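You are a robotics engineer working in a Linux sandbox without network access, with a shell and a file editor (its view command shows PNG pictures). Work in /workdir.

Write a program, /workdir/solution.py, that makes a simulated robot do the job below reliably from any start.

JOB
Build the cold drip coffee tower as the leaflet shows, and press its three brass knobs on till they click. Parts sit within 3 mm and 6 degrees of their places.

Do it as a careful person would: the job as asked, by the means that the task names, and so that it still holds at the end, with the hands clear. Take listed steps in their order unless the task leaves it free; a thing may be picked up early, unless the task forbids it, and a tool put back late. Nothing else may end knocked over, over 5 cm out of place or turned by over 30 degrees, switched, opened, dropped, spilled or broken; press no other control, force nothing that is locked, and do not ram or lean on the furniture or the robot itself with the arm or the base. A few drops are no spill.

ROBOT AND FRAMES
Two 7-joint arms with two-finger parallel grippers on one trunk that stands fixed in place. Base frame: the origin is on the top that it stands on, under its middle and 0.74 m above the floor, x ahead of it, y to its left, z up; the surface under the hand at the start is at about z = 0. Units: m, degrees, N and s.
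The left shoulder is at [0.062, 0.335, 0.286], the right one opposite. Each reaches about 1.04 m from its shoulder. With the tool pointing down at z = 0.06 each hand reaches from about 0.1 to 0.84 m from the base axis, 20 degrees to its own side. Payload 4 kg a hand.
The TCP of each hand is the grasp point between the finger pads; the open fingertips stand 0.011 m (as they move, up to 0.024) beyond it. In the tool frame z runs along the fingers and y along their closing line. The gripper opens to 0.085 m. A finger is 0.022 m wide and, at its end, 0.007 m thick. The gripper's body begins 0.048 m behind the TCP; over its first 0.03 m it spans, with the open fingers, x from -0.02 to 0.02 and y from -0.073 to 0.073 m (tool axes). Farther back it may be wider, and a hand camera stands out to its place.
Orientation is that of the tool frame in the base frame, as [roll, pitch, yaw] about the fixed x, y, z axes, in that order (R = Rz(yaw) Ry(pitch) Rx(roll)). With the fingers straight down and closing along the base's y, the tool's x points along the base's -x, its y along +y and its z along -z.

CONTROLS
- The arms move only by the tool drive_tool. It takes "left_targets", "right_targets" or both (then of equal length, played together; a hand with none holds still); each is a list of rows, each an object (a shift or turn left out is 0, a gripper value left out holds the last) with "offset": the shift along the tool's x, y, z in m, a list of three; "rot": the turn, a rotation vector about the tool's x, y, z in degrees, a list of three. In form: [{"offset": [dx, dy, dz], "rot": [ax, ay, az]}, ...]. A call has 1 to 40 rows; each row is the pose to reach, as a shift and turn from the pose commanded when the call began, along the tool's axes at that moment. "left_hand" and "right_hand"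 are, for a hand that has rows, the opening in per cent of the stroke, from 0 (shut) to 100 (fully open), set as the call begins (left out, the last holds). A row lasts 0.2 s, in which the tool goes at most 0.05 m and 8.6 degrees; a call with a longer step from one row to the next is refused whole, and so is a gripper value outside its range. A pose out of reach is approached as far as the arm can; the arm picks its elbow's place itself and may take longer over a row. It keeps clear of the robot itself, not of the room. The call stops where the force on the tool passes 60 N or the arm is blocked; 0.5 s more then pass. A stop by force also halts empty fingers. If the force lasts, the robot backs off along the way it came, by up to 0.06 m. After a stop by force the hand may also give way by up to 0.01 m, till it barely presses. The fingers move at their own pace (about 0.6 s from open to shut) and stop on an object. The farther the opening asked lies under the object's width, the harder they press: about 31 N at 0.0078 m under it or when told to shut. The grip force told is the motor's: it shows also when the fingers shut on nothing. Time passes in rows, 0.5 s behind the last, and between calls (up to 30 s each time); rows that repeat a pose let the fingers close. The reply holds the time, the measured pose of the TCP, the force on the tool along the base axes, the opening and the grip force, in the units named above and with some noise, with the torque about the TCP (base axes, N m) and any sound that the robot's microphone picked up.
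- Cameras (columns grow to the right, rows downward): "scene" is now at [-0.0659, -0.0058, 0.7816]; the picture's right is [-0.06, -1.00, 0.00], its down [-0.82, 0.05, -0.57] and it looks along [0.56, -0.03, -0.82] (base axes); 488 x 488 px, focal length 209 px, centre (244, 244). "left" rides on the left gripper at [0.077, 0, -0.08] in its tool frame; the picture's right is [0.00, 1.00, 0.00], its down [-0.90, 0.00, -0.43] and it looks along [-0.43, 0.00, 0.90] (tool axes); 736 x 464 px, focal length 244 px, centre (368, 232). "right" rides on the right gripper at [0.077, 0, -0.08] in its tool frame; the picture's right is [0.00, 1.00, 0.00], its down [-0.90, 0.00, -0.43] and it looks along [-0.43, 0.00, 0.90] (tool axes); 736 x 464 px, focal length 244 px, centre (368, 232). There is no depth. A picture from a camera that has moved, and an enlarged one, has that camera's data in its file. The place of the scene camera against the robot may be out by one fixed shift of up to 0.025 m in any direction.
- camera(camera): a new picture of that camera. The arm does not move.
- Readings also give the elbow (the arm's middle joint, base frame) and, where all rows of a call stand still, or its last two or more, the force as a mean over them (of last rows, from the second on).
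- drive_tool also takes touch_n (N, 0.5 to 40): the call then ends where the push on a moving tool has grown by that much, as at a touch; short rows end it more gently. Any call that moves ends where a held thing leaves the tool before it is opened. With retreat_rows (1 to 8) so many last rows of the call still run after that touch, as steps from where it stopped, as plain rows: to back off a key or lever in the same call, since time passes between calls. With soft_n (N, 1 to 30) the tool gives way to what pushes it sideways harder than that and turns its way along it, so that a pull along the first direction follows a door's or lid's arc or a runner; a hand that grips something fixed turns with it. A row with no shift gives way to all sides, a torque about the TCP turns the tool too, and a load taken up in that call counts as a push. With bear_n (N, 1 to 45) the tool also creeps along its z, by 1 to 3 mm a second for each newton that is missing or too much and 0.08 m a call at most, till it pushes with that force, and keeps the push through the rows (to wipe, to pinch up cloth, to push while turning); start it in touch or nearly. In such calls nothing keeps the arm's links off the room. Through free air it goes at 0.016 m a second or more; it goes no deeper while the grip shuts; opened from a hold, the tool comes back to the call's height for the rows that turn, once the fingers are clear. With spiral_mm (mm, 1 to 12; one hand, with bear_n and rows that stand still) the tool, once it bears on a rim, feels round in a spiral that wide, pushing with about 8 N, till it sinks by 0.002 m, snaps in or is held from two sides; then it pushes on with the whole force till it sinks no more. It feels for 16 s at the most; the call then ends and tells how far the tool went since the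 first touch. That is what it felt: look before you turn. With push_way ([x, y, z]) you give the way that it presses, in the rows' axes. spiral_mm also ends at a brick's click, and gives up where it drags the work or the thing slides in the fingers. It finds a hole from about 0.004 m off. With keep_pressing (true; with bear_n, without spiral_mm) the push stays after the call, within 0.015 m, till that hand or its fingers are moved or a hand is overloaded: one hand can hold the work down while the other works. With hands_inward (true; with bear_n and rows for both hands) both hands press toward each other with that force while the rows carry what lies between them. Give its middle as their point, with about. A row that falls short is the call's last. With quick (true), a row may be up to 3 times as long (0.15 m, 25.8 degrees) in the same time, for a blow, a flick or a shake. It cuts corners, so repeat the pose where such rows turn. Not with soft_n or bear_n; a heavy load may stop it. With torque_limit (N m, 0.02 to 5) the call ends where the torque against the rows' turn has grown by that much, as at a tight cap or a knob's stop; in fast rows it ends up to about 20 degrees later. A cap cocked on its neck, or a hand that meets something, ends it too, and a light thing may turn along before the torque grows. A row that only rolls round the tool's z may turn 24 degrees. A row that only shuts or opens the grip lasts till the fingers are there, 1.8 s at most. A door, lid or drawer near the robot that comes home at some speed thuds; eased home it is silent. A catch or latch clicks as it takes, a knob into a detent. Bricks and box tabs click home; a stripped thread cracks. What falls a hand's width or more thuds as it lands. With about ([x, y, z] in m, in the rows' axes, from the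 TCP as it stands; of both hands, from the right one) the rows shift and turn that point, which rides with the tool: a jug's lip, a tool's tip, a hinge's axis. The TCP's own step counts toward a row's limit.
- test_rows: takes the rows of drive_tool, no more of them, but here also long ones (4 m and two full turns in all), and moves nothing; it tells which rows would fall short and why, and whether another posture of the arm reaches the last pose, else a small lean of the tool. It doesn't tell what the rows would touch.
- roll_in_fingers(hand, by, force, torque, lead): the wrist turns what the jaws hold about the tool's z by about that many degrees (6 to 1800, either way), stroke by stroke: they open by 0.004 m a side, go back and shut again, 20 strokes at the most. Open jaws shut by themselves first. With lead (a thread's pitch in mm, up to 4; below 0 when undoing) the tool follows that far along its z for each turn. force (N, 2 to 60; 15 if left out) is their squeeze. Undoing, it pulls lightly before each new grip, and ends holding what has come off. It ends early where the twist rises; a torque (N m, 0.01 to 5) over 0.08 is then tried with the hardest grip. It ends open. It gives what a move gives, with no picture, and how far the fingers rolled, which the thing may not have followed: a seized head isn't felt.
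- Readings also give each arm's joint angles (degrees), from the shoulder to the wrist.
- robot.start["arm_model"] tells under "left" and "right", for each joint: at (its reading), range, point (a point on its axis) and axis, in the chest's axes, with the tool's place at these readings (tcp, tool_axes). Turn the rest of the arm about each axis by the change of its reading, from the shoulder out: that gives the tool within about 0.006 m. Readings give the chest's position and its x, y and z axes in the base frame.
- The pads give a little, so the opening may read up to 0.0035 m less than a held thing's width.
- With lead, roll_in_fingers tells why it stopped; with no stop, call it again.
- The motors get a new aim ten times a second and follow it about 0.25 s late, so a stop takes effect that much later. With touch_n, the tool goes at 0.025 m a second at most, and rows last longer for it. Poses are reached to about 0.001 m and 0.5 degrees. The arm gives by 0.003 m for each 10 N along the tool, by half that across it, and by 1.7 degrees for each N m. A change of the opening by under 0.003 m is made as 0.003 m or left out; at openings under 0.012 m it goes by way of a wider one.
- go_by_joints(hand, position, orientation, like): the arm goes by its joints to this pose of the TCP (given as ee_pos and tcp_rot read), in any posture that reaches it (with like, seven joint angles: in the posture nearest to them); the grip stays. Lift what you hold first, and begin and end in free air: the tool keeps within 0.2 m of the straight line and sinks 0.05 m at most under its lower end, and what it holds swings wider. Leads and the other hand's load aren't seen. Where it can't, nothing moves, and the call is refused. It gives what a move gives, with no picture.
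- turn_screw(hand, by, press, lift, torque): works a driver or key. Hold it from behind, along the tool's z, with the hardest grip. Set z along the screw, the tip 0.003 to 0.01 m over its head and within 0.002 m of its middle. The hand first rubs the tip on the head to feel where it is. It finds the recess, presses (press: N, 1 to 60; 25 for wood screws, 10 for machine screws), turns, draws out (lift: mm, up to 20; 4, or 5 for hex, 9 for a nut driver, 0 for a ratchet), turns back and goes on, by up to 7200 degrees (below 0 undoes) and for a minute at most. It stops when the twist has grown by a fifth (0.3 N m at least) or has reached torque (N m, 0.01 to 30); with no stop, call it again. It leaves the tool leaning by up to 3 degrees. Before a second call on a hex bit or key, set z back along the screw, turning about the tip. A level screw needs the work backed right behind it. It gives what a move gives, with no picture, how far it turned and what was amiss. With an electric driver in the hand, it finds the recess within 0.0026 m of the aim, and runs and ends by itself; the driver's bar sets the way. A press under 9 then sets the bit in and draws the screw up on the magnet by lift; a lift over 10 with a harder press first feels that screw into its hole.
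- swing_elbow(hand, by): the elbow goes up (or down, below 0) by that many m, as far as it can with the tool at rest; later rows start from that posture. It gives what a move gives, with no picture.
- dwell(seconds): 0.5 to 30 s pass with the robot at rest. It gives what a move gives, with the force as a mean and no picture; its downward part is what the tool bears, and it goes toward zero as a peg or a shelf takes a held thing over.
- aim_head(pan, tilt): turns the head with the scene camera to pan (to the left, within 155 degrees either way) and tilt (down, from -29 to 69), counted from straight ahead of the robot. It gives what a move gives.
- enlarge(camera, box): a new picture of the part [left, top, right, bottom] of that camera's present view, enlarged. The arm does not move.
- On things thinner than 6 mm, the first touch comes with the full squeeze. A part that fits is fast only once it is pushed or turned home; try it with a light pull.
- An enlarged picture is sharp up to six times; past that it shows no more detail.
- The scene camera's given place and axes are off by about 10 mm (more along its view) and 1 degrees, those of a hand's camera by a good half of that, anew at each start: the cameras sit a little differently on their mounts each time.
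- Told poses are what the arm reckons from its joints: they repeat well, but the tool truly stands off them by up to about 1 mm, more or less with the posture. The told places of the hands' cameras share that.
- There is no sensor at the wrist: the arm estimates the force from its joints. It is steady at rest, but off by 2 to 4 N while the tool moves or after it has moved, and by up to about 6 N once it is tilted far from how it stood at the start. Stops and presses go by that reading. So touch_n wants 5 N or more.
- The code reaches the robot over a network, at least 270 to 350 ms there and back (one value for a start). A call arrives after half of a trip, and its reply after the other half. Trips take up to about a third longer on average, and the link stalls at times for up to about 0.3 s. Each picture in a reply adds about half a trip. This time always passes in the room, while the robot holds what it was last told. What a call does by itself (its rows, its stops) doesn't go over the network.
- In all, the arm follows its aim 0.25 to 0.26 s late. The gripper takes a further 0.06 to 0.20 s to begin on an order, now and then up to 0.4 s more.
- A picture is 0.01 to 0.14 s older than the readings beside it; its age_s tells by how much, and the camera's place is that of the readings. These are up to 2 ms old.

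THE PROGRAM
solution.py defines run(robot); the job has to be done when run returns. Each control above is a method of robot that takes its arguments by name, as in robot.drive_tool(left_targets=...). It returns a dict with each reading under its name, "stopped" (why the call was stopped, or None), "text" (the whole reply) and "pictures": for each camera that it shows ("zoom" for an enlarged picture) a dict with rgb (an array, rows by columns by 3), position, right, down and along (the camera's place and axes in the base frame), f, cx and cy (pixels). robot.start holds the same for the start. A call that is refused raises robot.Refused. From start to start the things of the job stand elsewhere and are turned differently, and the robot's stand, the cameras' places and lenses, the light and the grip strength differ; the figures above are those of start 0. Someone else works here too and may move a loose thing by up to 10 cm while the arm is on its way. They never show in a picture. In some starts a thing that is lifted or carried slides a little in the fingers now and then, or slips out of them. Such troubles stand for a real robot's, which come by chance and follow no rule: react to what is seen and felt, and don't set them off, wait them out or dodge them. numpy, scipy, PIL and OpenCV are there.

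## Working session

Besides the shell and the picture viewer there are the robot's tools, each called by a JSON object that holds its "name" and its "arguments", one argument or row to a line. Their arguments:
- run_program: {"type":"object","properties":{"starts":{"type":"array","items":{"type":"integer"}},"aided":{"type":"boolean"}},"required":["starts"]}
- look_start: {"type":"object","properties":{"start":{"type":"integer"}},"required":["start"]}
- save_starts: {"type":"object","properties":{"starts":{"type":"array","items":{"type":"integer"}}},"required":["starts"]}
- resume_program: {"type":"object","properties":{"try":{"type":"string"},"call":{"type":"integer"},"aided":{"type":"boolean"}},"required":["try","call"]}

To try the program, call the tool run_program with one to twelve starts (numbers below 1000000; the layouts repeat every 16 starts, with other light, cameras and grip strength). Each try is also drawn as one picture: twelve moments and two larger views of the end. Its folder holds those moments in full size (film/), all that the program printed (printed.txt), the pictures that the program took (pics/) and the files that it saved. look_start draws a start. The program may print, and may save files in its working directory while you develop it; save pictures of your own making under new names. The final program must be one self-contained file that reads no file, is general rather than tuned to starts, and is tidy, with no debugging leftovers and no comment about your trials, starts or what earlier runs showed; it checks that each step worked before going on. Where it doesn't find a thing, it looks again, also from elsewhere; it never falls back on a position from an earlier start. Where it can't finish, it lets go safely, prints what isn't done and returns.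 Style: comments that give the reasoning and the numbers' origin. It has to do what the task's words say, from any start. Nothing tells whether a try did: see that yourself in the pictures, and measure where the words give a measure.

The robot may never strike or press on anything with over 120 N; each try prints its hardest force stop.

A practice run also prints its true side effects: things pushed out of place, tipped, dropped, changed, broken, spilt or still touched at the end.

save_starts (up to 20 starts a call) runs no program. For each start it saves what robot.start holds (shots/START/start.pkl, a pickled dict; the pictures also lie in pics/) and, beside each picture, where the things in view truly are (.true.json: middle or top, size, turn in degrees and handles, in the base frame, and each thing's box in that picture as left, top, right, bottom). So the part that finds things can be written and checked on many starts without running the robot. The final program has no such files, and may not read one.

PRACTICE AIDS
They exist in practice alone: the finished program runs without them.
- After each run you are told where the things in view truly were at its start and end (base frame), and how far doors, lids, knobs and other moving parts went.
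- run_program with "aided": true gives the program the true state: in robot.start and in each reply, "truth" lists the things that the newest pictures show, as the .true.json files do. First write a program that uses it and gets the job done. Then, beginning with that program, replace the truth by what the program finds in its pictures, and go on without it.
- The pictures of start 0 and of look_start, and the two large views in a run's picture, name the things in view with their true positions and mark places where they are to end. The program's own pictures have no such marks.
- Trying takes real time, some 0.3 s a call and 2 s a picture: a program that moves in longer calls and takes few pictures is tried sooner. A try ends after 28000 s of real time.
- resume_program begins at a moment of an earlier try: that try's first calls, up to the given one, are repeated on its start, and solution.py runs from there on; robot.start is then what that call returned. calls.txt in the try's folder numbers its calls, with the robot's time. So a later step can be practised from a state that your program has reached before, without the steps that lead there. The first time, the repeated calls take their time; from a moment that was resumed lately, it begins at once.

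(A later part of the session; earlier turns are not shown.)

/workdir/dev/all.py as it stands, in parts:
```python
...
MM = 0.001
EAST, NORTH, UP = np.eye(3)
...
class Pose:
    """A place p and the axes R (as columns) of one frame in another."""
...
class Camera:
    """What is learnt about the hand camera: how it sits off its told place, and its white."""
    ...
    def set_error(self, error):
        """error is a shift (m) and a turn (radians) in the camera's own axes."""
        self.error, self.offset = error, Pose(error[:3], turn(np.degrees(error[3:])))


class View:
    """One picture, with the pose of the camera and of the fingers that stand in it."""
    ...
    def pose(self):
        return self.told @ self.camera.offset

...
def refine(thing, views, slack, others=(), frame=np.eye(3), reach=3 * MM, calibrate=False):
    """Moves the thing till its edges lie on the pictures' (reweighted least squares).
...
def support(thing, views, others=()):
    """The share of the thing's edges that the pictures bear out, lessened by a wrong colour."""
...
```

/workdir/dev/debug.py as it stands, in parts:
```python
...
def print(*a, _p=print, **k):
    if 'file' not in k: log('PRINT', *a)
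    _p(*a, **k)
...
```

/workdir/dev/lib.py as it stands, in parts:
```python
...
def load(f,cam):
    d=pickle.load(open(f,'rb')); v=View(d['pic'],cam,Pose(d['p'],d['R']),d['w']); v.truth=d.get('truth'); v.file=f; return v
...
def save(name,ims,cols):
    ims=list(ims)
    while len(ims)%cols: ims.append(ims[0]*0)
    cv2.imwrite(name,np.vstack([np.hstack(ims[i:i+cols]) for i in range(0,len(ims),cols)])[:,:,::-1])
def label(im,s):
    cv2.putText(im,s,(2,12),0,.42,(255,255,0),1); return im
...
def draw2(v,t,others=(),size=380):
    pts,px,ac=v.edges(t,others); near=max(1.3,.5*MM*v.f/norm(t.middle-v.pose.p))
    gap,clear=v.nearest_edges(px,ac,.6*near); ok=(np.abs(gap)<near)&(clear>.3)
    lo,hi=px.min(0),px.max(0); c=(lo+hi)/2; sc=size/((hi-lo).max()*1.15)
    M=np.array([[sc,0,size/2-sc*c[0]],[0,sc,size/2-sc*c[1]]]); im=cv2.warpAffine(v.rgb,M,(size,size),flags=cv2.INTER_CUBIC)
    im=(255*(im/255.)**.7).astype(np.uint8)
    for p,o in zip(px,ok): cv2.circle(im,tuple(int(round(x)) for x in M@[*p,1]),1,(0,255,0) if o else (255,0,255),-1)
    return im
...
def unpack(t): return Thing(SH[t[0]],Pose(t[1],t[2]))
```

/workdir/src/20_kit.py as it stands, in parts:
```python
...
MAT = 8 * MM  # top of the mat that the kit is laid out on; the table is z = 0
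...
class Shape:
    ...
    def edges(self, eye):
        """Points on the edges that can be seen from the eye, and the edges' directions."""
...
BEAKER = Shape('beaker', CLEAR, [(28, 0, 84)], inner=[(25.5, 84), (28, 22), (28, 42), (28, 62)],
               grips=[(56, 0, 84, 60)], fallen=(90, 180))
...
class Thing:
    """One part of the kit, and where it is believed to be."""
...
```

```bash
cd /workdir && sed -n '176,330p' runs/013_start33/log.txt | sed 's/: the force on the tool.*//; s/ q \[[^]]*\]//' | cut -c1-200
```

```text
[ 332.1] FIT26 [33] 0.78 moved [ 0.  -0.1 -0.1] base [421.4 -37.5  24.9] tilt 0.2 
[ 334.6]   #107 drive 5 {'touch_n': 8} -> [397.5   6.8 139.9] F [0.5, -1.7, 1.0] w 15.6 ez 0.64 
[ 337.4]   #108 drive 8 {'touch_n': 8} -> [398.3   6.8 120.6] F [-0.3, -2.3, 0.9] w 15.6 ez 0.63 stopped in row 8 
[ 337.4] LOWER True [-0.   0.2 -1. ]
[ 339.0]   #109 drive 2 {'right_hand': 29.4} -> [399.4   7.1 120.6] F [-0.1, -2.3, 0.5] w 25.6 ez 0.63 
[ 341.0]   #110 drive 6 {} -> [398.6   6.5 208.3] F [1.0, 0.1, -2.2] w 25.6 ez 0.65 
[ 341.0] FIT27 [34] 0.72 moved [ 0.4  0.1 -0.5] long post [398.2   7.2  90. ] tilt 0.1 err [-0.8  0.2 -1. ] true tilt 0
[ 341.0] ===== long post 4
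[ 341.0] PLAN long post [ 477.  -215.5   71.3] tilt 0.2 err [0.  0.5 0.3] true tilt 0 cost 0.85 hold 0.0 final True take tilt 0 head -160 leave tilt 0 head 146 0.2s
[ 345.5]   #112 drive 14 {} -> [ 476.4 -215.8  188.1] F [0.0, 0.5, -0.2] w 25.6 ez 0.66 
[ 345.5] FIT28 [35] 0.79 moved [ 0.1  0.4 -0.4] long post [ 477.1 -215.1   70.9] tilt 0.1 err [ 0.1  0.9 -0.1] true tilt 0
[ 351.4]   #114 drive 23 {'touch_n': 8, 'right_hand': 37.6} -> [ 477.  -214.6  101.5] F [-0.3, -1.9, 1.1] w 32.4 ez 0.63 
[ 353.0]   #115 drive 2 {'right_hand': 0.0} -> [ 477.2 -214.6  101.8] F [0.4, -1.9, 0.7] w 15.9 ez 0.63 
[ 357.0]   #116 drive 15 {} -> [467.8 -59.7 156.9] F [0.2, -1.0, 0.8] w 15.9 ez 0.64 
[ 357.0] FIT29 [36] 0.75 moved [-0.6  0.6 -1.1] long post [467.2 -59.  124.9] tilt 0.5 err [-0.8  0.  -1.1] true tilt 1
[ 357.0] FIT30 [36] 0.89 moved [-0.   0.4 -0.1] base [421.4 -37.1  24.9] tilt 0.2 
[ 359.6]   #118 drive 5 {'touch_n': 8} -> [467.5 -59.  141. ] F [1.1, -0.8, 0.9] w 15.9 ez 0.63 
[ 362.4]   #119 drive 8 {'touch_n': 8} -> [468.2 -59.3 121.7] F [0.6, -0.5, 1.4] w 15.9 ez 0.62 stopped in row 8 
[ 362.4] LOWER True [ 0.3 -0.1 -0.8]
[ 363.9]   #120 drive 2 {'right_hand': 29.4} -> [468.3 -59.2 121.6] F [1.0, -0.5, 1.2] w 25.6 ez 0.62 
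[ 365.9]   #121 drive 6 {} -> [467.8 -59.7 208.4] F [0.2, -1.2, -3.1] w 25.6 ez 0.65 
[ 365.9] FIT31 [37] 0.76 moved [-0.2 -0.1 -0.8] long post [466.9 -58.8  89.7] tilt 0.2 err [-1.1  0.2 -1.3] true tilt 0
[ 365.9] ===== shelf 5
[ 365.9] PLAN shelf [ 684.  -262.5   27.5] tilt 0.2 err [-1.   0.5  0.5] true tilt 0 cost 2.91 hold 2.0 final True take tilt 0 head 135 leave tilt 0 head 136 0.6s
[ 370.6]   #123 drive 13 {} -> [ 664.6 -281.9   86.4] F [-0.3, 0.4, -0.5] w 25.6 ez 0.54 
[ 370.6] FIT32 [38] 0.85 moved [ 0.4  0.1 -0.1] shelf [ 684.4 -262.5   27.3] tilt 0.1 err [-0.6  0.5  0.3] true tilt 0
[ 374.5]   #125 drive 13 {'touch_n': 8, 'right_hand': 67.1} -> [ 665.3 -282.2   39.9] F [0.0, -0.9, 0.9] w 57.6 ez 0.52 
[ 376.1]   #126 drive 2 {'right_hand': 0.0} -> [ 665.4 -282.3   40.3] F [0.0, -1.0, 0.9] w 40.8 ez 0.52 
[ 380.2]   #127 drive 16 {} -> [402.  -56.1 190.5] F [0.3, -1.8, -0.6] w 40.8 ez 0.67 
[ 380.2] FIT33 [39] 0.84 moved [ 0.4  0.4 -0.2] shelf [421.5 -35.9 177.4] tilt 0.2 err [-0.5  0.1  0.4] true tilt 0
[ 380.2] FIT34 [39] 0.93 moved [ 0.3 -0.4 -0.1] base [421.6 -37.5  24.9] tilt 0.2 
[ 383.1]   #129 drive 5 {'touch_n': 8} -> [402.1 -57.7 174.5] F [1.1, -1.8, -0.3] w 40.8 ez 0.66 
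[ 386.1]   #130 drive 10 {'touch_n': 8} -> [403.3 -57.8 146.4] F [0.3, -2.0, -0.1] w 40.8 ez 0.66 stopped in row 10 
[ 386.1] LOWER True [0.9 0.2 0.2]
[ 387.7]   #131 drive 2 {'right_hand': 58.8} -> [403.3 -57.8 146.4] F [0.6, -1.9, -0.4] w 49.6 ez 0.66 
[ 389.1]   #132 drive 3 {} -> [403.  -58.3 190.6] F [-1.0, -0.9, -2.5] w 49.6 ez 0.67 
[ 389.1] FIT35 [40] 0.83 moved [0.4 0.2 0.1] shelf [422.  -37.3 133.1] tilt 0.1 err [-1.  -0.3  0.1] true tilt 0
[ 389.1] ===== cup 6
[ 389.1] PLAN cup [ 551.3 -156.8   38.4] tilt 0.2 err [-0.7  0.2 -0.6] true tilt 0 cost 0.04 hold 0.0 final True take tilt 0 head -160 leave tilt 0 head -144 0.3s
[ 393.8]   #134 drive 14 {} -> [ 551.2 -156.4  124.7] F [-0.5, -1.1, 0.3] w 49.6 ez 0.6 
[ 393.8] FIT36 [41] 0.84 moved [-0.3  0.1 -0. ] cup [ 551.  -156.8   38.4] tilt 0.6 err [-1.   0.2 -0.6] true tilt 0
[ 398.6]   #136 drive 17 {'touch_n': 8, 'right_hand': 82.4} -> [ 550.5 -156.1   63. ] F [1.1, -2.5, 0.8] w 70.8 ez 0.58 
[ 400.2]   #137 drive 2 {'right_hand': 0.0} -> [ 550.5 -156.6   63.4] F [1.0, -2.3, 0.7] w 53.2 ez 0.58 
[ 403.9]   #138 drive 14 {} -> [430.8 -29.2 215.3] F [0.6, -0.4, -1.0] w 53.2 ez 0.65 
[ 403.9] FIT37 [42] 0.79 moved [ 0.4 -0.2  0.5] cup [431.2 -29.4 190.7] tilt 0.6 err [-0.8  0.6 -0.3] true tilt 1
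[ 403.9] FIT38 [42] 0.64 moved [ 0.4  0.3 -0. ] shelf [422.1 -37.1 133. ] tilt 0.1 err [-0.9 -0.1 -0. ] true tilt 0
[ 406.6]   #140 drive 6 {'touch_n': 8} -> [429.9 -28.6 196.2] F [0.1, -0.4, 0.8] w 53.2 ez 0.64 
[ 409.4]   #141 drive 8 {'touch_n': 8} -> [430.5 -27.9 177.3] F [0.0, -0.8, 1.2] w 53.2 ez 0.64 stopped in row 8 
[ 409.4] LOWER True [ 0.7  0.3 -0.3]
[ 410.8]   #142 drive 2 {'right_hand': 74.1} -> [430.5 -27.9 177.2] F [0.2, -0.4, 0.5] w 63.6 ez 0.64 
[ 412.4]   #143 drive 4 {} -> [430.3 -28.4 235. ] F [-0.1, -1.7, -1.2] w 63.6 ez 0.65 
[ 412.4] FIT39 [43] 0.88 moved [0.8 0.7 0.2] cup [431.2 -27.8 153.2] tilt 0.5 err [0.2 0.2 0.2] true tilt 0
[ 412.4] ===== sieve 7
[ 412.4] PLAN sieve [685.1 -40.7  36.8] tilt 0.6 err [-0.9  0.3 -0.2] true tilt 0 cost 4.15 hold 2.5 final True take tilt 9 head -150 leave tilt 10 head -144 1.2s
[ 418.0]   #145 drive 12 {'right_hand': 35.3} -> [682.5 -42.2 119.7] F [0.5, -0.3, -0.7] w 30.4 ez 0.52 
[ 418.0] FIT40 [44] 0.80 moved [-0.  -0.  -0.8] sieve [685.1 -40.8  36. ] tilt 1.4 err [-0.9  0.2 -1. ] true tilt 0
[ 421.7]   #147 drive 12 {'touch_n': 8, 'right_hand': 35.3} -> [682.8 -41.8  79.6] F [0.4, -0.6, 0.2] w 30.4 ez 0.51 
[ 423.3]   #148 drive 2 {'right_hand': 0.0} -> [682.8 -41.7  80. ] F [0.6, -0.3, 0.5] w 14.0 ez 0.51 
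[ 427.0]   #149 drive 14 {} -> [427.3 -31.8 275.9] F [1.6, 0.1, -1.0] w 14.0 ez 0.68 
[ 427.0] FIT41 [45] 0.80 moved [0.6 0.2 0.5] sieve [430.3 -29.8 232.3] tilt 0.3 err [-0.7  0.2 -0.7] true tilt 0
[ 427.0] FIT42 [45] 0.82 moved [ 0.5  0.3 -0.1] cup [430.9 -28.2 152.9] tilt 0.0 err [-0.1 -0.2 -0.1] true tilt 0
[ 429.7]   #151 drive 5 {'touch_n': 8} -> [428.5 -29.5 260.6] F [1.6, -0.7, 1.2] w 14.0 ez 0.68 
[ 433.8]   #152 drive 15 {'touch_n': 8} -> [427.5 -29.6 213.2] F [-0.1, -0.9, 1.4] w 14.0 ez 0.67 stopped in row 15 
[ 433.8] LOWER True [-0.3  0.5 -0.1]
[ 435.2]   #153 drive 2 {'right_hand': 27.1} -> [427.4 -30.2 212.9] F [-0.4, -0.3, 0.5] w 23.6 ez 0.67 
[ 436.6]   #154 drive 3 {} -> [426.6 -30.4 253.2] F [0.1, -1.7, -2.5] w 23.6 ez 0.68 
[ 436.6] FIT43 [46] 0.73 moved [-1.   0.1 -1.6] sieve [429.9 -28.1 168.1] tilt 0.1 err [-1.1 -0.1 -1.9] true tilt 0
[ 436.6] ===== short post 8
[ 436.6] PLAN short post [250.5  10.2  61.5] tilt 0.3 err [-0.5 -0.8  0.5] true tilt 0 cost 0.09 hold 0.0 final True take tilt 0 head -80 leave tilt 0 head -144 0.8s
[ 441.9]   #156 drive 15 {} -> [251.5  10.1 169.9] F [2.2, -0.4, 0.4] w 23.6 ez 0.66 
[ 441.9] FIT44 [47] 0.86 moved [-0.2 -0.2 -0.6] short post [250.3   9.9  61. ] tilt 0.3 err [-0.7 -1.1 -0. ] true tilt 0
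[ 447.7]   #158 drive 22 {'touch_n': 8, 'right_hand': 37.6} -> [249.9  10.4  88.3] F [1.4, -2.0, -0.4] w 31.6 ez 0.63 
[ 449.3]   #159 drive 2 {'right_hand': 0.0} -> [250.   10.4  88.2] F [1.9, -2.0, -0.1] w 15.6 ez 0.63 
[ 453.4]   #160 drive 16 {} -> [399.2 -61.  253.6] F [-0.3, -0.6, -1.0] w 15.6 ez 0.67 
[ 453.4] FIT45 [48] 0.44 moved [0. 0. 0.] short post [399.2 -61.  226.4] tilt 0.1 err [-0.8  0.  -0.6] true tilt 1
[ 453.4] FIT46 [48] 0.38 moved [0. 0. 0.] short post [399.2 -61.  226.4] tilt 0.1 err [-0.8  0.  -0.6] true tilt 1
[ 453.4] FIT47 [48] 0.78 moved [-0.8 -0.2 -0.1] shelf [421.8 -37.  132.9] tilt 0.1 err [-1.2  0.  -0.1] true tilt 0
[ 457.3]   #162 drive 6 {'touch_n': 8} -> [398.3 -61.8 237.5] F [0.2, -0.9, 0.8] w 15.6 ez 0.67 
[ 460.1]   #163 drive 8 {'touch_n': 8} -> [397.9 -60.5 218.3] F [0.0, -0.7, -0.1] w 15.6 ez 0.67 stopped in row 8 
[ 460.1] LOWER True [-0.3  1.   0.1]
[ 461.5]   #164 drive 2 {'right_hand': 29.4} -> [397.9 -61.5 218. ] F [0.2, -0.4, -0.6] w 25.6 ez 0.67 
[ 463.6]   #165 drive 6 {} -> [397.6 -61.2 299. ] F [0.7, -0.2, -2.0] w 25.6 ez 0.68 
[ 463.6] FIT48 [49] 0.42 moved [0. 0. 0.] short post [398.2 -61.5 191. ] tilt 0.0 err [-0.8 -0.5  0. ] true tilt 0
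[ 463.6] PRINT short post: it is not seen in its place
[ 468.9]   #167 drive 18 {} -> [398.3 -61.6 260.2] F [0.6, -1.8, -0.6] w 25.6 ez 0.66 
[ 473.7]   #169 drive 17 {} -> [397.3 -60.8 260. ] F [0.1, -1.0, -1.4] w 25.6 ez 0.68 
[ 478.6]   #171 drive 17 {} -> [397.7 -61.4 259.9] F [1.1, 0.4, -0.6] w 25.6 ez 0.68 
[ 478.6] FIT49 [50, 51, 52] 0.64 moved [ 0.3  0.2 -0.1] short post [398.5 -61.3 190.9] tilt 0.1 err [-0.5 -0.3 -0.1] true tilt 0
[ 478.6] ===== short post 9
[ 478.6] PLAN short post [172.5  87.7  61. ] tilt 0.5 err [-0.5 -0.3  0. ] true tilt 0 cost 0.10 hold 0.0 final True take tilt 1 head -80 leave tilt 0 head -134 0.5s
[ 486.2]   #173 drive 27 {} -> [172.9  88.  168.4] F [1.1, -0.9, -0.8] w 25.6 ez 0.63 
[ 486.2] FIT50 [53] 0.83 moved [ 0.3 -0.3 -0.5] short post [172.7  87.3  60.5] tilt 0.2 err [-0.3 -0.7 -0.5] true tilt 0
[ 491.9]   #175 drive 21 {'touch_n': 8, 'right_hand': 37.6} -> [172.3  87.7  88.4] F [-0.3, -0.7, 1.2] w 32.4 ez 0.6 
[ 493.5]   #176 drive 2 {'right_hand': 0.0} -> [172.4  87.7  88.5] F [0.1, -0.7, 1.3] w 15.6 ez 0.6 
[ 497.8]   #177 drive 17 {} -> [399.2   7.2 253. ] F [-0.4, -1.8, -0.6] w 15.6 ez 0.65 
[ 497.8] FIT51 [54] 0.73 moved [-0.6 -0.6 -0.2] short post [398.5   6.7 224.9] tilt 0.6 err [-1.5 -1.3 -1.1] true tilt 0
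[ 497.8] FIT52 [54] 0.71 moved [ 0.1 -0.1  0.3] shelf [421.9 -37.1 133.3] tilt 0.2 err [-1.1 -0.1  0.3] true tilt 0
[ 500.6]   #179 drive 5 {'touch_n': 8} -> [399.2   9.1 238.1] F [-0.4, -1.7, -0.6] w 15.6 ez 0.65 
[ 503.3]   #180 drive 8 {'touch_n': 8} -> [399.4   8.3 218.8] F [-1.2, -2.4, -0.5] w 15.6 ez 0.64 stopped in row 8 
[ 503.3] LOWER True [ 0.  -0.  -0.3]
[ 504.7]   #181 drive 2 {'right_hand': 29.4} -> [399.4   8.3 218.7] F [-0.8, -2.2, -1.2] w 25.6 ez 0.64 
[ 506.7]   #182 drive 6 {} -> [399.3   8.6 299.1] F [0.5, -1.3, -2.4] w 25.6 ez 0.66 
[ 506.7] FIT53 [55] 0.84 moved [-0.9 -0.8 -1.2] short post [397.6   6.9 189.8] tilt 0.5 err [-1.4 -1.1 -1.2] true tilt 0
[ 506.7] ===== short post 10
[ 506.7] PLAN short post [211.6  49.   61.4] tilt 0.4 err [-0.4 -1.   0.4] true tilt 0 cost 0.10 hold 0.0 final True take tilt 0 head -110 leave tilt 0 head -144 0.3s
[ 510.5]   #184 drive 10 {} -> [211.5  49.3 168.2] F [1.0, -1.9, -0.5] w 25.6 ez 0.65 
[ 510.5] FIT54 [56] 0.83 moved [-0.1 -0.2 -0.6] short post [211.5  48.8  60.7] tilt 0.2 err [-0.5 -1.2 -0.3] true tilt 0
[ 516.2]   #186 drive 21 {'touch_n': 8, 'right_hand': 37.6} -> [212.1  49.2  89.5] F [0.5, -0.1, 0.3] w 32.4 ez 0.62 
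[ 517.8]   #187 drive 2 {'right_hand': 0.0} -> [212.2  49.2  89.5] F [0.6, -0.1, 0.5] w 15.9 ez 0.62 
[ 522.5]   #188 drive 19 {} -> [467.1 -60.5 255.1] F [0.5, -1.6, -1.3] w 15.9 ez 0.65 
[ 522.5] FIT55 [57] 0.76 moved [-0.8 -0.6 -1.2] short post [466.4 -60.9 225.1] tilt 1.3 err [-1.6 -0.9 -1.9] true tilt 1
[ 522.5] FIT56 [57] 0.74 moved [ 0.1 -0.  -0. ] shelf [422.1 -37.2 133. ] tilt 0.0 err [ 0.1 -0.2 -0. ] true tilt 0
[ 525.3]   #190 drive 5 {'touch_n': 8} -> [468.7 -57.8 239.3] F [0.6, -1.5, -0.3] w 15.9 ez 0.64 
[ 527.7]   #191 drive 8 {'touch_n': 8} -> [469.8 -57.3 219.3] F [-1.6, -1.9, 6.6] w 15.9 ez 0.64 
[ 527.7] LOWER True [ 0.8  0.7 -1.7]
[ 529.5]   #192 drive 2 {'right_hand': 29.4} -> [469.7 -57.5 219.3] F [-0.3, -1.2, -1.4] w 25.6 ez 0.64 
[ 531.5]   #193 drive 6 {} -> [468.9 -58.2 295.4] F [0.5, -1.3, -1.7] w 25.6 ez 0.65 
[ 531.5] FIT57 [58] 0.82 moved [-1.  -0.6 -1.3] short post [466.8 -59.5 189.7] tilt 0.7 err [-1.2 -0.5 -1.3] true tilt 0
[ 531.5] ===== shelf 11
[ 531.5] PLAN shelf [199.3 220.8  27. ] tilt 0.1 err [-0.7 -0.2  0. ] true tilt 0 cost 2.92 hold 2.0 final True take tilt 0 head -45 leave tilt 0 head -44 0.3s
[ 537.3]   #195 drive 19 {} -> [180.2 201.6  86.3] F [1.4, -0.7, 0.1] w 25.2 ez 0.53 
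[ 537.3] FIT58 [59] 0.90 moved [-0.2  0.1  0.4] shelf [199.1 220.9  27.4] tilt 0.1 err [-0.9 -0.1  0.4] true tilt 0
[ 541.3]   #197 drive 13 {'touch_n': 8, 'right_hand': 67.1} -> [180.  201.7  39.8] F [1.3, -0.7, 1.0] w 57.2 ez 0.51 
[ 542.9]   #198 drive 2 {'right_hand': 0.0} -> [180.1 201.7  40.2] F [1.4, -0.6, 1.1] w 40.4 ez 0.51 
[ 547.4]   #199 drive 18 {} -> [401.8 -57.3 282.3] F [0.9, -1.7, -0.4] w 40.4 ez 0.64 
[ 547.4] FIT59 [60] 0.86 moved [-0.1 -0.1 -0.1] shelf [420.8 -37.5 269.5] tilt 0.5 err [-1.2 -0.5  0.5] true tilt 0
[ 547.4] FIT60 [60] 0.92 moved [-0.8 -0.1 -0. ] shelf [421.3 -37.3 133. ] tilt 0.1 err [-0.7 -0.3 -0. ] true tilt 0
[ 550.5]   #201 drive 6 {'touch_n': 8} -> [402.2 -56.5 266.2] F [-0.2, -1.9, 0.9] w 40.4 ez 0.64 
[ 553.5]   #202 drive 10 {'touch_n': 8} -> [402.6 -57.  240.3] F [0.3, -1.0, -0.1] w 40.4 ez 0.63 stopped in row 10 
[ 553.5] LOWER True [0.3 0.1 0.4]
[ 555.1]   #203 drive 2 {'right_hand': 58.8} -> [402.6 -57.  240.2] F [0.6, -1.0, 0.0] w 50.8 ez 0.63 
[ 556.5]   #204 drive 3 {} -> [402.4 -57.  285.2] F [0.3, -0.2, -1.8] w 50.8 ez 0.64 
[ 556.5] FIT61 [61] 0.89 moved [0.6 0.1 0.2] shelf [421.9 -37.2 227.2] tilt 0.1 err [-0.1 -0.2  0.2] true tilt 0
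[ 556.5] ===== knob 12
[ 556.5] PLAN knob [294.9 115.6  17.6] tilt 0.5 err [-1.1 -0.4 -0.4] true tilt 0 cost 0.85 hold 0.0 final True take tilt 1 head -90 leave tilt 0 head -144 6.6s
[ 567.9]   #206 drive 15 {'right_hand': 40.0} -> [294.5 114.6  81.6] F [0.2, 0.1, 0.3] w 33.5 ez 0.57 
[ 567.9] FIT62 [62] 0.86 moved [-0.1 -0.3 -0.5] knob [294.8 115.3  17.2] tilt 0.5 err [-1.2 -0.7 -0.8] true tilt 0
[ 571.8]   #208 drive 13 {'touch_n': 8, 'right_hand': 40.0} -> [294.6 115.9  36.3] F [0.2, -1.0, 1.2] w 33.5 ez 0.55 
[ 573.2]   #209 drive 2 {'right_hand': 0.0} -> [294.5 115.8  36. ] F [0.1, -1.1, 0.7] w 18.0 ez 0.55 
[ 577.8]   #210 drive 18 {} -> [398.7 -60.7 293.5] F [-0.2, 0.2, -1.4] w 18.0 ez 0.68 
[ 577.8] FIT63 [63] 0.72 moved [-0.8 -0.5 -0.6] knob [398.  -61.3 274.1] tilt 0.8 err [-1.  -0.3 -0.9] true tilt 1
[ 577.8] FIT64 [63] 0.84 moved [0.7 0.2 0. ] shelf [422. -37. 227.] tilt 0.1 err [-0. -0.  0.] true tilt 0
[ 580.6]   #212 drive 6 {'touch_n': 8} -> [398.4 -61.2 276.3] F [0.2, -0.9, 0.5] w 18.0 ez 0.68 
[ 583.0]   #213 drive 7 {'touch_n': 8} -> [398.8 -60.4 261.3] F [-0.6, -1.9, 1.0] w 18.0 ez 0.67 stopped in row 7 
[ 583.0] LOWER True [-0.1  0.7  0.4]
[ 584.5]   #214 drive 2 {'right_hand': 31.8} -> [398.8 -60.5 261.3] F [-0.4, -1.8, 0.3] w 26.8 ez 0.67 
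[ 585.9]   #215 drive 3 {} -> [399.  -61.3 305.9] F [0.1, -1.0, -1.6] w 26.8 ez 0.68 
[ 585.9] FIT65 [64] 0.88 moved [-0.7 -0.   0.3] knob [397.6 -61.5 241.8] tilt 0.7 err [-1.4 -0.5 -1.2] true tilt 0
[ 588.3]   #217 drive 2 {'right_hand': 0.0} -> [398.1 -61.1 287. ] F [0.2, -1.2, 0.6] w 0.0 ez 0.68 
[ 593.1]   #218 drive 22 {'touch_n': 25} -> [399.6 -61.4 274.8] F [0.6, -0.6, 1.2] w 0.0 ez 0.67 stopped in row 20 
[ 594.3]   #219 drive 2 {} -> [398.6 -61.4 300.1] F [1.1, -0.8, -1.9] w 0.0 ez 0.68 
[ 594.3] ===== knob 13
[ 594.3] PLAN knob [350.8 102.4  17.6] tilt 0.4 err [27.8 80.4 -0.4] true tilt 0 cost 3.04 hold 0.0 final True take tilt 0 head -130 leave tilt 0 head -134 6.0s
[ 604.3]   #220 drive 15 {} -> [350.2 103.1  81.6] F [0.9, -0.9, -0.1] w 0.0 ez 0.57 
[ 604.3] FIT66 [65] 0.83 moved [-0.2 -0.3 -0.4] knob [350.6 102.1  17.2] tilt 0.4 err [27.6 80.1 -0.8] true tilt 0
```

```bash
cd /workdir && sed -n '331,500p' runs/013_start33/log.txt | sed 's/: the force on the tool.*the comma//; s/ F \[[^]]*\]//' | cut -c1-200
```

```text
[ 608.3]   #222 drive 13 {'touch_n': 8, 'right_hand': 40.0} -> [350.2 101.7  36.5] w 34.0 q [ 39  51 -30  89  32  49 -31] ez 0.55 
[ 609.9]   #223 drive 2 {'right_hand': 0.0} -> [351.  101.5  35.8] w 18.0 q [ 39  51 -30  89  32  49 -31] ez 0.55 
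[ 614.1]   #224 drive 16 {} -> [399.4   7.1 292.2] w 18.0 q [ 22  29 -38  78  17  80 -13] ez 0.66 
[ 614.1] FIT67 [66] 0.72 moved [-0.   0.  -0.5] knob [399.3   7.2 273.1] tilt 0.3 err [ 1.3 69.2 31.1] true tilt 0
[ 614.1] FIT68 [66] 0.83 moved [ 0.1 -0.   0.3] shelf [422.1 -37.1 227.3] tilt 0.1 err [ 0.1 -0.1  0.3] true tilt 0
[ 616.6]   #226 drive 5 {'touch_n': 8} -> [398.1   7.4 276.2] w 18.0 q [ 22  29 -38  80  18  77 -14] ez 0.65 
[ 619.2]   #227 drive 7 {'touch_n': 8} -> [399.    8.7 261.4] w 18.0 q [ 22  30 -37  82  18  74 -14] ez 0.65 stopped in row 7 
[ 619.2] LOWER True [0.5 1.1 0.8]
[ 620.6]   #228 drive 2 {'right_hand': 31.8} -> [398.9   8.7 261.3] w 26.8 q [ 22  30 -37  82  18  74 -14] ez 0.65 
[ 622.0]   #229 drive 3 {} -> [398.4   8.1 305.8] w 26.8 q [ 22  28 -38  76  17  81 -13] ez 0.66 
[ 622.0] FIT69 [67] 0.84 moved [-0.2 -0.1  2.7] knob [398.3   7.6 244.2] tilt 0.6 err [ 0.3 69.6  2.2] true tilt 0
[ 623.9]   #231 drive 2 {'right_hand': 0.0} -> [399.    7.3 286.4] w 0.0 q [ 22  29 -37  78  17  78 -13] ez 0.66 
[ 629.2]   #232 drive 22 {'touch_n': 25} -> [399.2   8.6 274.9] w 0.0 q [ 22  29 -37  80  17  76 -13] ez 0.66 stopped in row 22 : the force on the tool changed by as much as was asked; the comm heard:
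[ 630.4]   #233 drive 2 {} -> [398.    7.5 300.4] w 0.0 q [ 22  28 -37  77  17  80 -12] ez 0.66 
[ 630.4] ===== knob 14
[ 630.4] PLAN knob [322.6  21.8  17.8] tilt 0.8 err [-0.4 -0.2 -0.2] true tilt 0 cost 7.41 hold 2.8 final True take tilt 1 head -90 leave tilt 0 head -144 3.7s
[ 638.5]   #234 drive 17 {} -> [322.4  28.2  81.3] w 0.0 q [ 28  42 -38 103  33  48   7] ez 0.6 
[ 638.5] FIT70 [68] 0.82 moved [-0.  -0.3 -0.2] knob [322.5  21.5  17.6] tilt 0.8 err [-0.5 -0.5 -0.4] true tilt 0
[ 642.5]   #236 drive 13 {'touch_n': 8, 'right_hand': 40.0} -> [323.7  28.7  36.6] w 34.0 q [ 30  46 -35 105  37  41   4] ez 0.58 
[ 644.1]   #237 drive 2 {'right_hand': 0.0} -> [323.6  28.4  36.3] w 18.0 q [ 30  46 -35 105  37  41   4] ez 0.58 
[ 649.3]   #238 drive 21 {} -> [471.4 -55.1 293.5] w 18.0 q [ 15  30 -33  74  16  80 -10] ez 0.65 
[ 649.3] FIT71 [69] 0.81 moved [-0.5 -0.2 -1.1] knob [465.4 -59.4 273.6] tilt 0.5 err [-1.6 -0.4 -1.4] true tilt 1
[ 649.3] FIT72 [69] 0.84 moved [-0.1 -0.7  0.2] shelf [422.  -37.7 227.2] tilt 0.1 err [-0.   0.3  0.2] true tilt 0
[ 652.1]   #240 drive 6 {'touch_n': 8} -> [474.1 -55.7 277. ] w 18.0 q [ 14  31 -32  76  16  78 -11] ez 0.65 
[ 654.7]   #241 drive 7 {'touch_n': 8} -> [473.4 -54.6 261.6] w 18.0 q [ 14  31 -32  79  16  74 -11] ez 0.65 stopped in row 7 
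[ 654.7] LOWER True [-0.3  0.9  0.2]
[ 656.1]   #242 drive 2 {'right_hand': 31.8} -> [473.3 -54.7 261.5] w 26.8 q [ 14  31 -32  79  16  74 -11] ez 0.65 
[ 657.5]   #243 drive 3 {} -> [473.1 -55.1 306.1] w 26.8 q [ 14  29 -32  73  15  81 -10] ez 0.66 
[ 657.5] FIT73 [70] 0.81 moved [-0.4  0.3  0.1] knob [467.2 -59.4 241.6] tilt 0.5 err [-0.8 -0.4 -1.4] true tilt 0
[ 659.4]   #245 drive 2 {'right_hand': 0.0} -> [467.8 -59.4 287. ] w 0.0 q [ 14  29 -32  76  15  79 -10] ez 0.65 
[ 664.6]   #246 drive 22 {'touch_n': 25} -> [468.7 -58.9 275. ] w 0.0 q [ 14  29 -32  78  15  76 -10] ez 0.66 stopped in row 22 : the force on the tool changed by as much as was asked; the comm heard:
[ 665.8]   #247 drive 2 {} -> [467.6 -59.3 299.5] w 0.0 q [ 15  28 -32  75  15  81 -10] ez 0.66 
[ 665.8] ===== bowl 15
[ 665.8] PLAN bowl [409.4 134.4  45.5] tilt 0.3 err [-0.6  0.4 -0.5] true tilt 0 cost 0.05 hold 0.0 final True take tilt 0 head -130 leave tilt 0 head -144 0.5s
[ 670.0]   #248 drive 14 {} -> [409.4 134.4 138.4] w 0.0 q [ 38  49 -30  69  24  69 -19] ez 0.56 
[ 670.0] FIT74 [71] 0.86 moved [-0.1  0.   0.3] bowl [409.3 134.4  45.8] tilt 0.2 err [-0.7  0.4 -0.2] true tilt 0
[ 674.9]   #250 drive 18 {'touch_n': 8, 'right_hand': 87.1} -> [409.4 134.5  73.2] w 74.4 q [ 39  53 -28  74  26  60 -21] ez 0.54 
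[ 677.0]   #251 drive 2 {'right_hand': 0.0} -> [409.5 134.5  73.7] w 57.6 q [ 39  53 -28  74  26  60 -21] ez 0.54 
[ 681.3]   #252 drive 17 {} -> [430.8 -30.  317. ] w 57.6 q [ 19  26 -32  75  14  83 -15] ez 0.66 
[ 681.3] FIT75 [72] 0.73 moved [-0.2 -0.1  0.5] bowl [430.7 -29.9 289.6] tilt 0.3 err [-0.3  0.1 -0.4] true tilt 0
[ 681.3] FIT76 [72] 0.63 moved [-0.2  0.3 -0.1] shelf [421.7 -37.4 226.9] tilt 0.1 err [-0.3 -0.4 -0.1] true tilt 0
[ 684.0]   #254 drive 5 {'touch_n': 8} -> [429.8 -28.4 301.6] w 57.6 q [ 19  27 -32  77  14  80 -15] ez 0.66 
[ 686.6]   #255 drive 8 {'touch_n': 8} -> [430.6 -28.4 281.4] w 57.6 q [ 19  28 -32  79  15  77 -15] ez 0.66 stopped in row 8 
[ 686.6] LOWER True [ 0.4  0.4 -0. ]
[ 688.1]   #256 drive 2 {'right_hand': 78.8} -> [430.6 -28.4 281.4] w 66.8 q [ 19  28 -32  79  15  77 -15] ez 0.66 
[ 689.9]   #257 drive 5 {} -> [430.1 -29.2 342.1] w 66.8 q [ 20  26 -32  70  14  87 -14] ez 0.67 
[ 689.9] FIT77 [73] 0.87 moved [ 0.6 -0.2 -0.1] bowl [430.7 -29.  253.9] tilt 0.2 err [-0.3  0.  -0.1] true tilt 0
[ 689.9] ===== needle 16
[ 689.9] PLAN needle [335.1  67.4  43.8] tilt 0.5 err [-0.9  0.4 -1.2] true tilt 0 cost 6.15 hold 0.0 final True take tilt 1 head -100 leave tilt 0 head -84 6.8s
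[ 702.3]   #259 drive 17 {'right_hand': 35.3} -> [334.3  67.1 133. ] w 30.0 q [ 32  40 -37  93  27  56   2] ez 0.61 
[ 702.3] FIT78 [74] 0.85 moved [ 0.3 -0.4 -0. ] needle [335.4  67.   43.8] tilt 0.4 err [-0.6 -0.  -1.2] true tilt 0
[ 706.1]   #261 drive 12 {'touch_n': 8, 'right_hand': 35.3} -> [335.8  66.8  91.2] w 30.0 q [ 34  43 -35  96  30  50   0] ez 0.6 
[ 707.7]   #262 drive 2 {'right_hand': 0.0} -> [335.8  66.7  91.4] w 13.6 q [ 34  43 -35  96  30  50   0] ez 0.6 
[ 712.6]   #263 drive 20 {} -> [431.  -28.8 338.1] w 13.6 q [ 13  29 -46  71  21  88  40] ez 0.66 
[ 712.6] FIT79 [75] 0.79 moved [-0.3 -0.4 -0.3] needle [430.8 -29.1 290.2] tilt 0.5 err [-0.2 -0.1 -1.8] true tilt 1
[ 712.6] FIT80 [75] 0.79 moved [ 0.3 -0.1 -0.1] bowl [430.3 -28.9 253.9] tilt 0.0 err [-0.7  0.1 -0.1] true tilt 0
[ 715.3]   #265 drive 5 {'touch_n': 8} -> [430.4 -28.7 322.1] w 13.6 q [ 13  30 -46  73  21  86  40] ez 0.65 
[ 718.1]   #266 drive 8 {'touch_n': 8} -> [431.1 -27.5 301.3] w 13.6 q [ 13  31 -45  76  22  83  39] ez 0.65 stopped in row 8 
[ 718.1] LOWER True [ 0.4  0.7 -1.4]
[ 719.5]   #267 drive 2 {'right_hand': 27.1} -> [431.  -27.5 301.2] w 23.2 q [ 13  31 -45  76  22  83  39] ez 0.65 
[ 720.9]   #268 drive 3 {} -> [431.  -27.4 345.1] w 23.6 q [ 14  30 -45  69  21  90  40] ez 0.65 
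[ 720.9] FIT81 [76] 0.79 moved [ 0.8  1.  -0.3] needle [431.1 -27.9 254.5] tilt 0.2 err [-0.9  0.1 -0.5] true tilt 0
[ 720.9] ===== lid 17
[ 720.9] PLAN lid [522.8  90.5  22.3] tilt 0.6 err [-0.2 -0.5  0.3] true tilt 0 cost 0.08 hold 0.0 final True take tilt 1 head -140 leave tilt 0 head -144 0.6s
[ 726.5]   #270 drive 17 {} -> [522.   91.2  91.4] w 23.6 q [ 31  56 -26  62  24  66 -16] ez 0.52 
[ 726.5] FIT82 [77] 0.80 moved [-0.5  0.2 -0.6] lid [522.3  90.7  21.7] tilt 0.2 err [-0.7 -0.3 -0.3] true tilt 0
[ 730.5]   #272 drive 13 {'touch_n': 8, 'right_hand': 37.6} -> [522.   90.   45.9] w 32.4 q [ 31  60 -25  63  24  62 -16] ez 0.5 
[ 732.2]   #273 drive 2 {'right_hand': 0.0} -> [521.8  90.3  46.2] w 15.6 q [ 31  60 -25  63  24  62 -16] ez 0.5 
[ 736.7]   #274 drive 18 {} -> [428.7 -28.2 349.6] w 15.6 q [ 22  25 -30  69  13  88 -13] ez 0.67 
[ 736.7] FIT83 [78] 0.76 moved [0.4 0.  0.4] lid [429.2 -28.2 325.5] tilt 0.8 err [-0.8 -0.2 -0.5] true tilt 1
[ 736.7] FIT84 [78] 0.83 moved [ 0.8  0.3 -0.1] bowl [431.1 -28.6 253.9] tilt 0.1 err [-0.9 -0.6 -0.1] true tilt 0
[ 739.3]   #276 drive 5 {'touch_n': 8} -> [431.  -28.8 334.1] w 15.6 q [ 21  26 -30  72  12  85 -13] ez 0.67 
[ 741.7]   #277 drive 6 {'touch_n': 8} -> [431.2 -28.2 323.2] w 15.6 q [ 20  26 -30  74  12  82 -13] ez 0.67 stopped in row 6 
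[ 741.7] LOWER True [0.5 0.7 0.1]
[ 743.1]   #278 drive 2 {'right_hand': 29.4} -> [431.2 -29.2 323.3] w 25.6 q [ 20  25 -30  74  12  82 -13] ez 0.67 
[ 744.5]   #279 drive 3 {} -> [430.8 -28.4 367.5] w 25.6 q [ 21  25 -30  67  12  90 -12] ez 0.67 
[ 744.5] FIT85 [79] 0.78 moved [ 0.5  0.7 -0.3] lid [431.7 -27.8 298.7] tilt 0.3 err [-0.3  0.2 -0.3] true tilt 0
[ 744.5] PRINT The tower is built.
[ 749.5]   #281 drive 16 {} -> [ 430.2 -260.7  390.3] w 25.6 q [  3   9  -9  82   1  90 -57] ez 0.7 
[ 749.5] END cpu 101.904354101
```

```bash
cd /workdir/dev && cat >> lib.py <<'EOF'
def loadv(run,n,cam=None):
    d=pickle.load(open(f'/workdir/runs/{run}/v/{n:03d}.pkl','rb')); pic=dict(d['pic']); pic['rgb']=cv2.imdecode(pic['rgb'],1)
    if cam is None: cam=Camera(); cam.set_error(d['error']); cam.white=d['white']
    v=View(pic,cam,Pose(d['p'],d['R']),d['w']); v.truth=d.get('truth'); v.n=n; return v
def loadfit(run,k):
    d=pickle.load(open(f'/workdir/runs/{run}/v/fit{k:03d}.pkl','rb')); cam=Camera(); cam.set_error(d['error']); cam.white=d['white']
    d['V']=[loadv(run,n,cam) for n in d['views']]; d['t']=unpack(d['thing']); d['O']=[unpack(o) for o in d['others']]
    d['t0']=Thing(d['t'].shape,Pose(*d['before'])); d['S']=[Pose(*s) for s in d['starts']] or None; return d
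EOF
cat > sf.py <<'EOF'
# sf.py run k k k ... : draws the fits
from lib import *
run=sys.argv[1]; ims=[]
for k in sys.argv[2:]:
    if '_' in k: run=k; continue
    d=loadfit(run,int(k))
    for v in d['V']:
        if len(v.edges(d['t'],d['O'])[0])>2: ims.append(label(draw2(v,d['t'],d['O'],420),f"{run[4:]} fit{k} v{v.n} {d['t'].shape.name} {d['merit']:.2f}"))
save('/workdir/pics/sf.png',ims,min(3,len(ims)))
EOF
OMP_NUM_THREADS=1 python sf.py 013_start33 1 2 8 45 48 51
```

```text
(no output)
```

View /workdir/pics/sf.png

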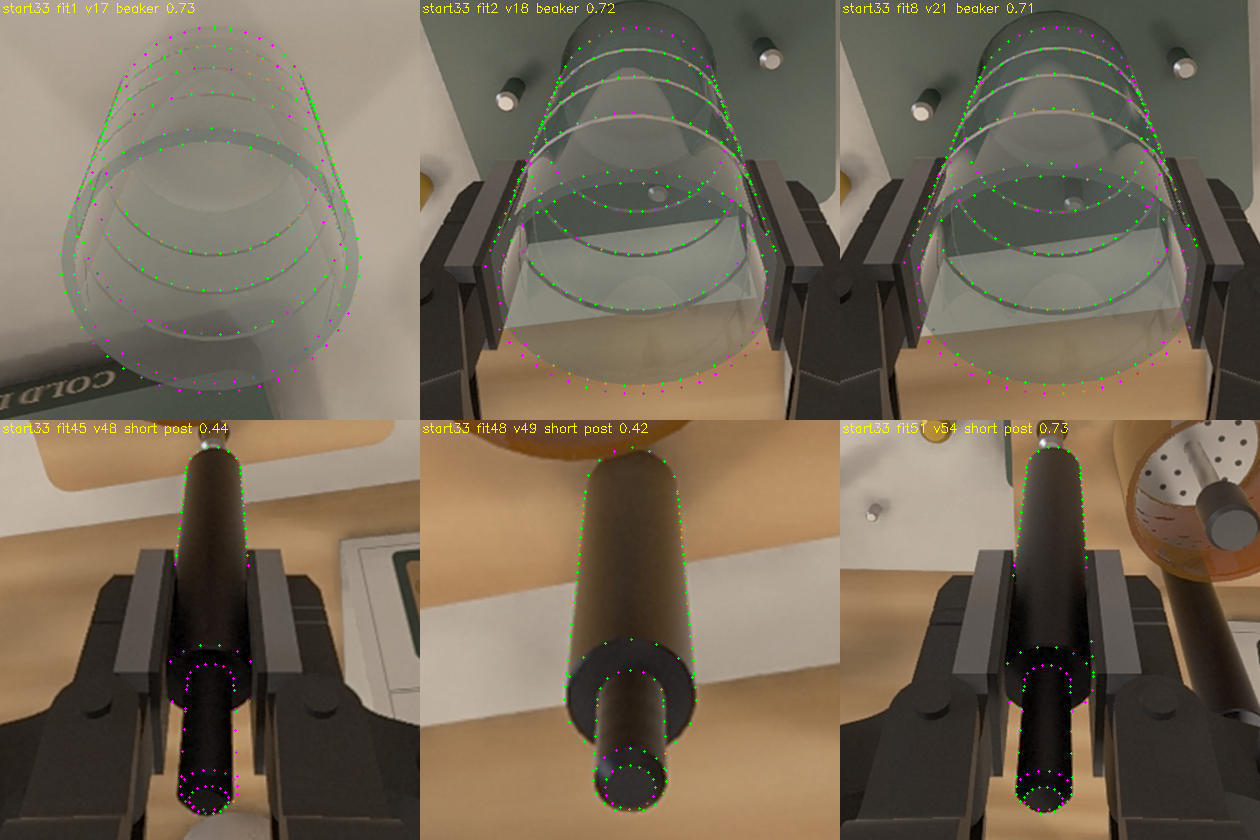

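```bash
cd /workdir/dev && cat > t10.py <<'EOF'
from lib import *
run='013_start33'; ims=[]
for k,z in ((1,None),(2,71.6),(19,None)):
    d=loadfit(run,k); v=d['V'][0]; t=d['t']
    tr=[x for x in v.truth if 'beaker' in x['name']][0]; print(tr)
    if z: pose=Pose(v.tool.p-UP*z*MM)
    else: pose=Pose([*t.pose.p[:2],MAT if k==1 else .023])
    t=Thing(BEAKER,pose); refine(t,[v],[.002,.002,1e-5,.01,.01,1]); print(t.middle*1e3, support(t,[v]))
    ims.append(draw2(v,t,[],800))
save('/workdir/pics/sf.png',ims[:2],2)
EOF
OMP_NUM_THREADS=1 python t10.py
```

```text
{'name': 'coffee beaker', 'centre': [0.578, -0.002, 0.05], 'size': [0.056, 0.056, 0.084], 'yaw': 14.0, 'tilt': 0, 'foot_top_z': [0.008, 0.092]}
[577.2   -2.17  50.  ] 0.6863227365775418
{'name': 'coffee beaker', 'centre': [0.438, -0.028, 0.09], 'size': [0.056, 0.056, 0.084], 'yaw': 20.0, 'tilt': 0, 'foot_top_z': [0.048, 0.132]}
[436.91 -28.23  90.  ] 0.606402161894146
{'name': 'coffee beaker', 'centre': [0.43, -0.029, 0.065], 'size': [0.056, 0.056, 0.084], 'yaw': 24.0, 'tilt': 0, 'foot_top_z': [0.023, 0.107]}
[428.89 -29.45  65.  ] 0.7066181475666007
```

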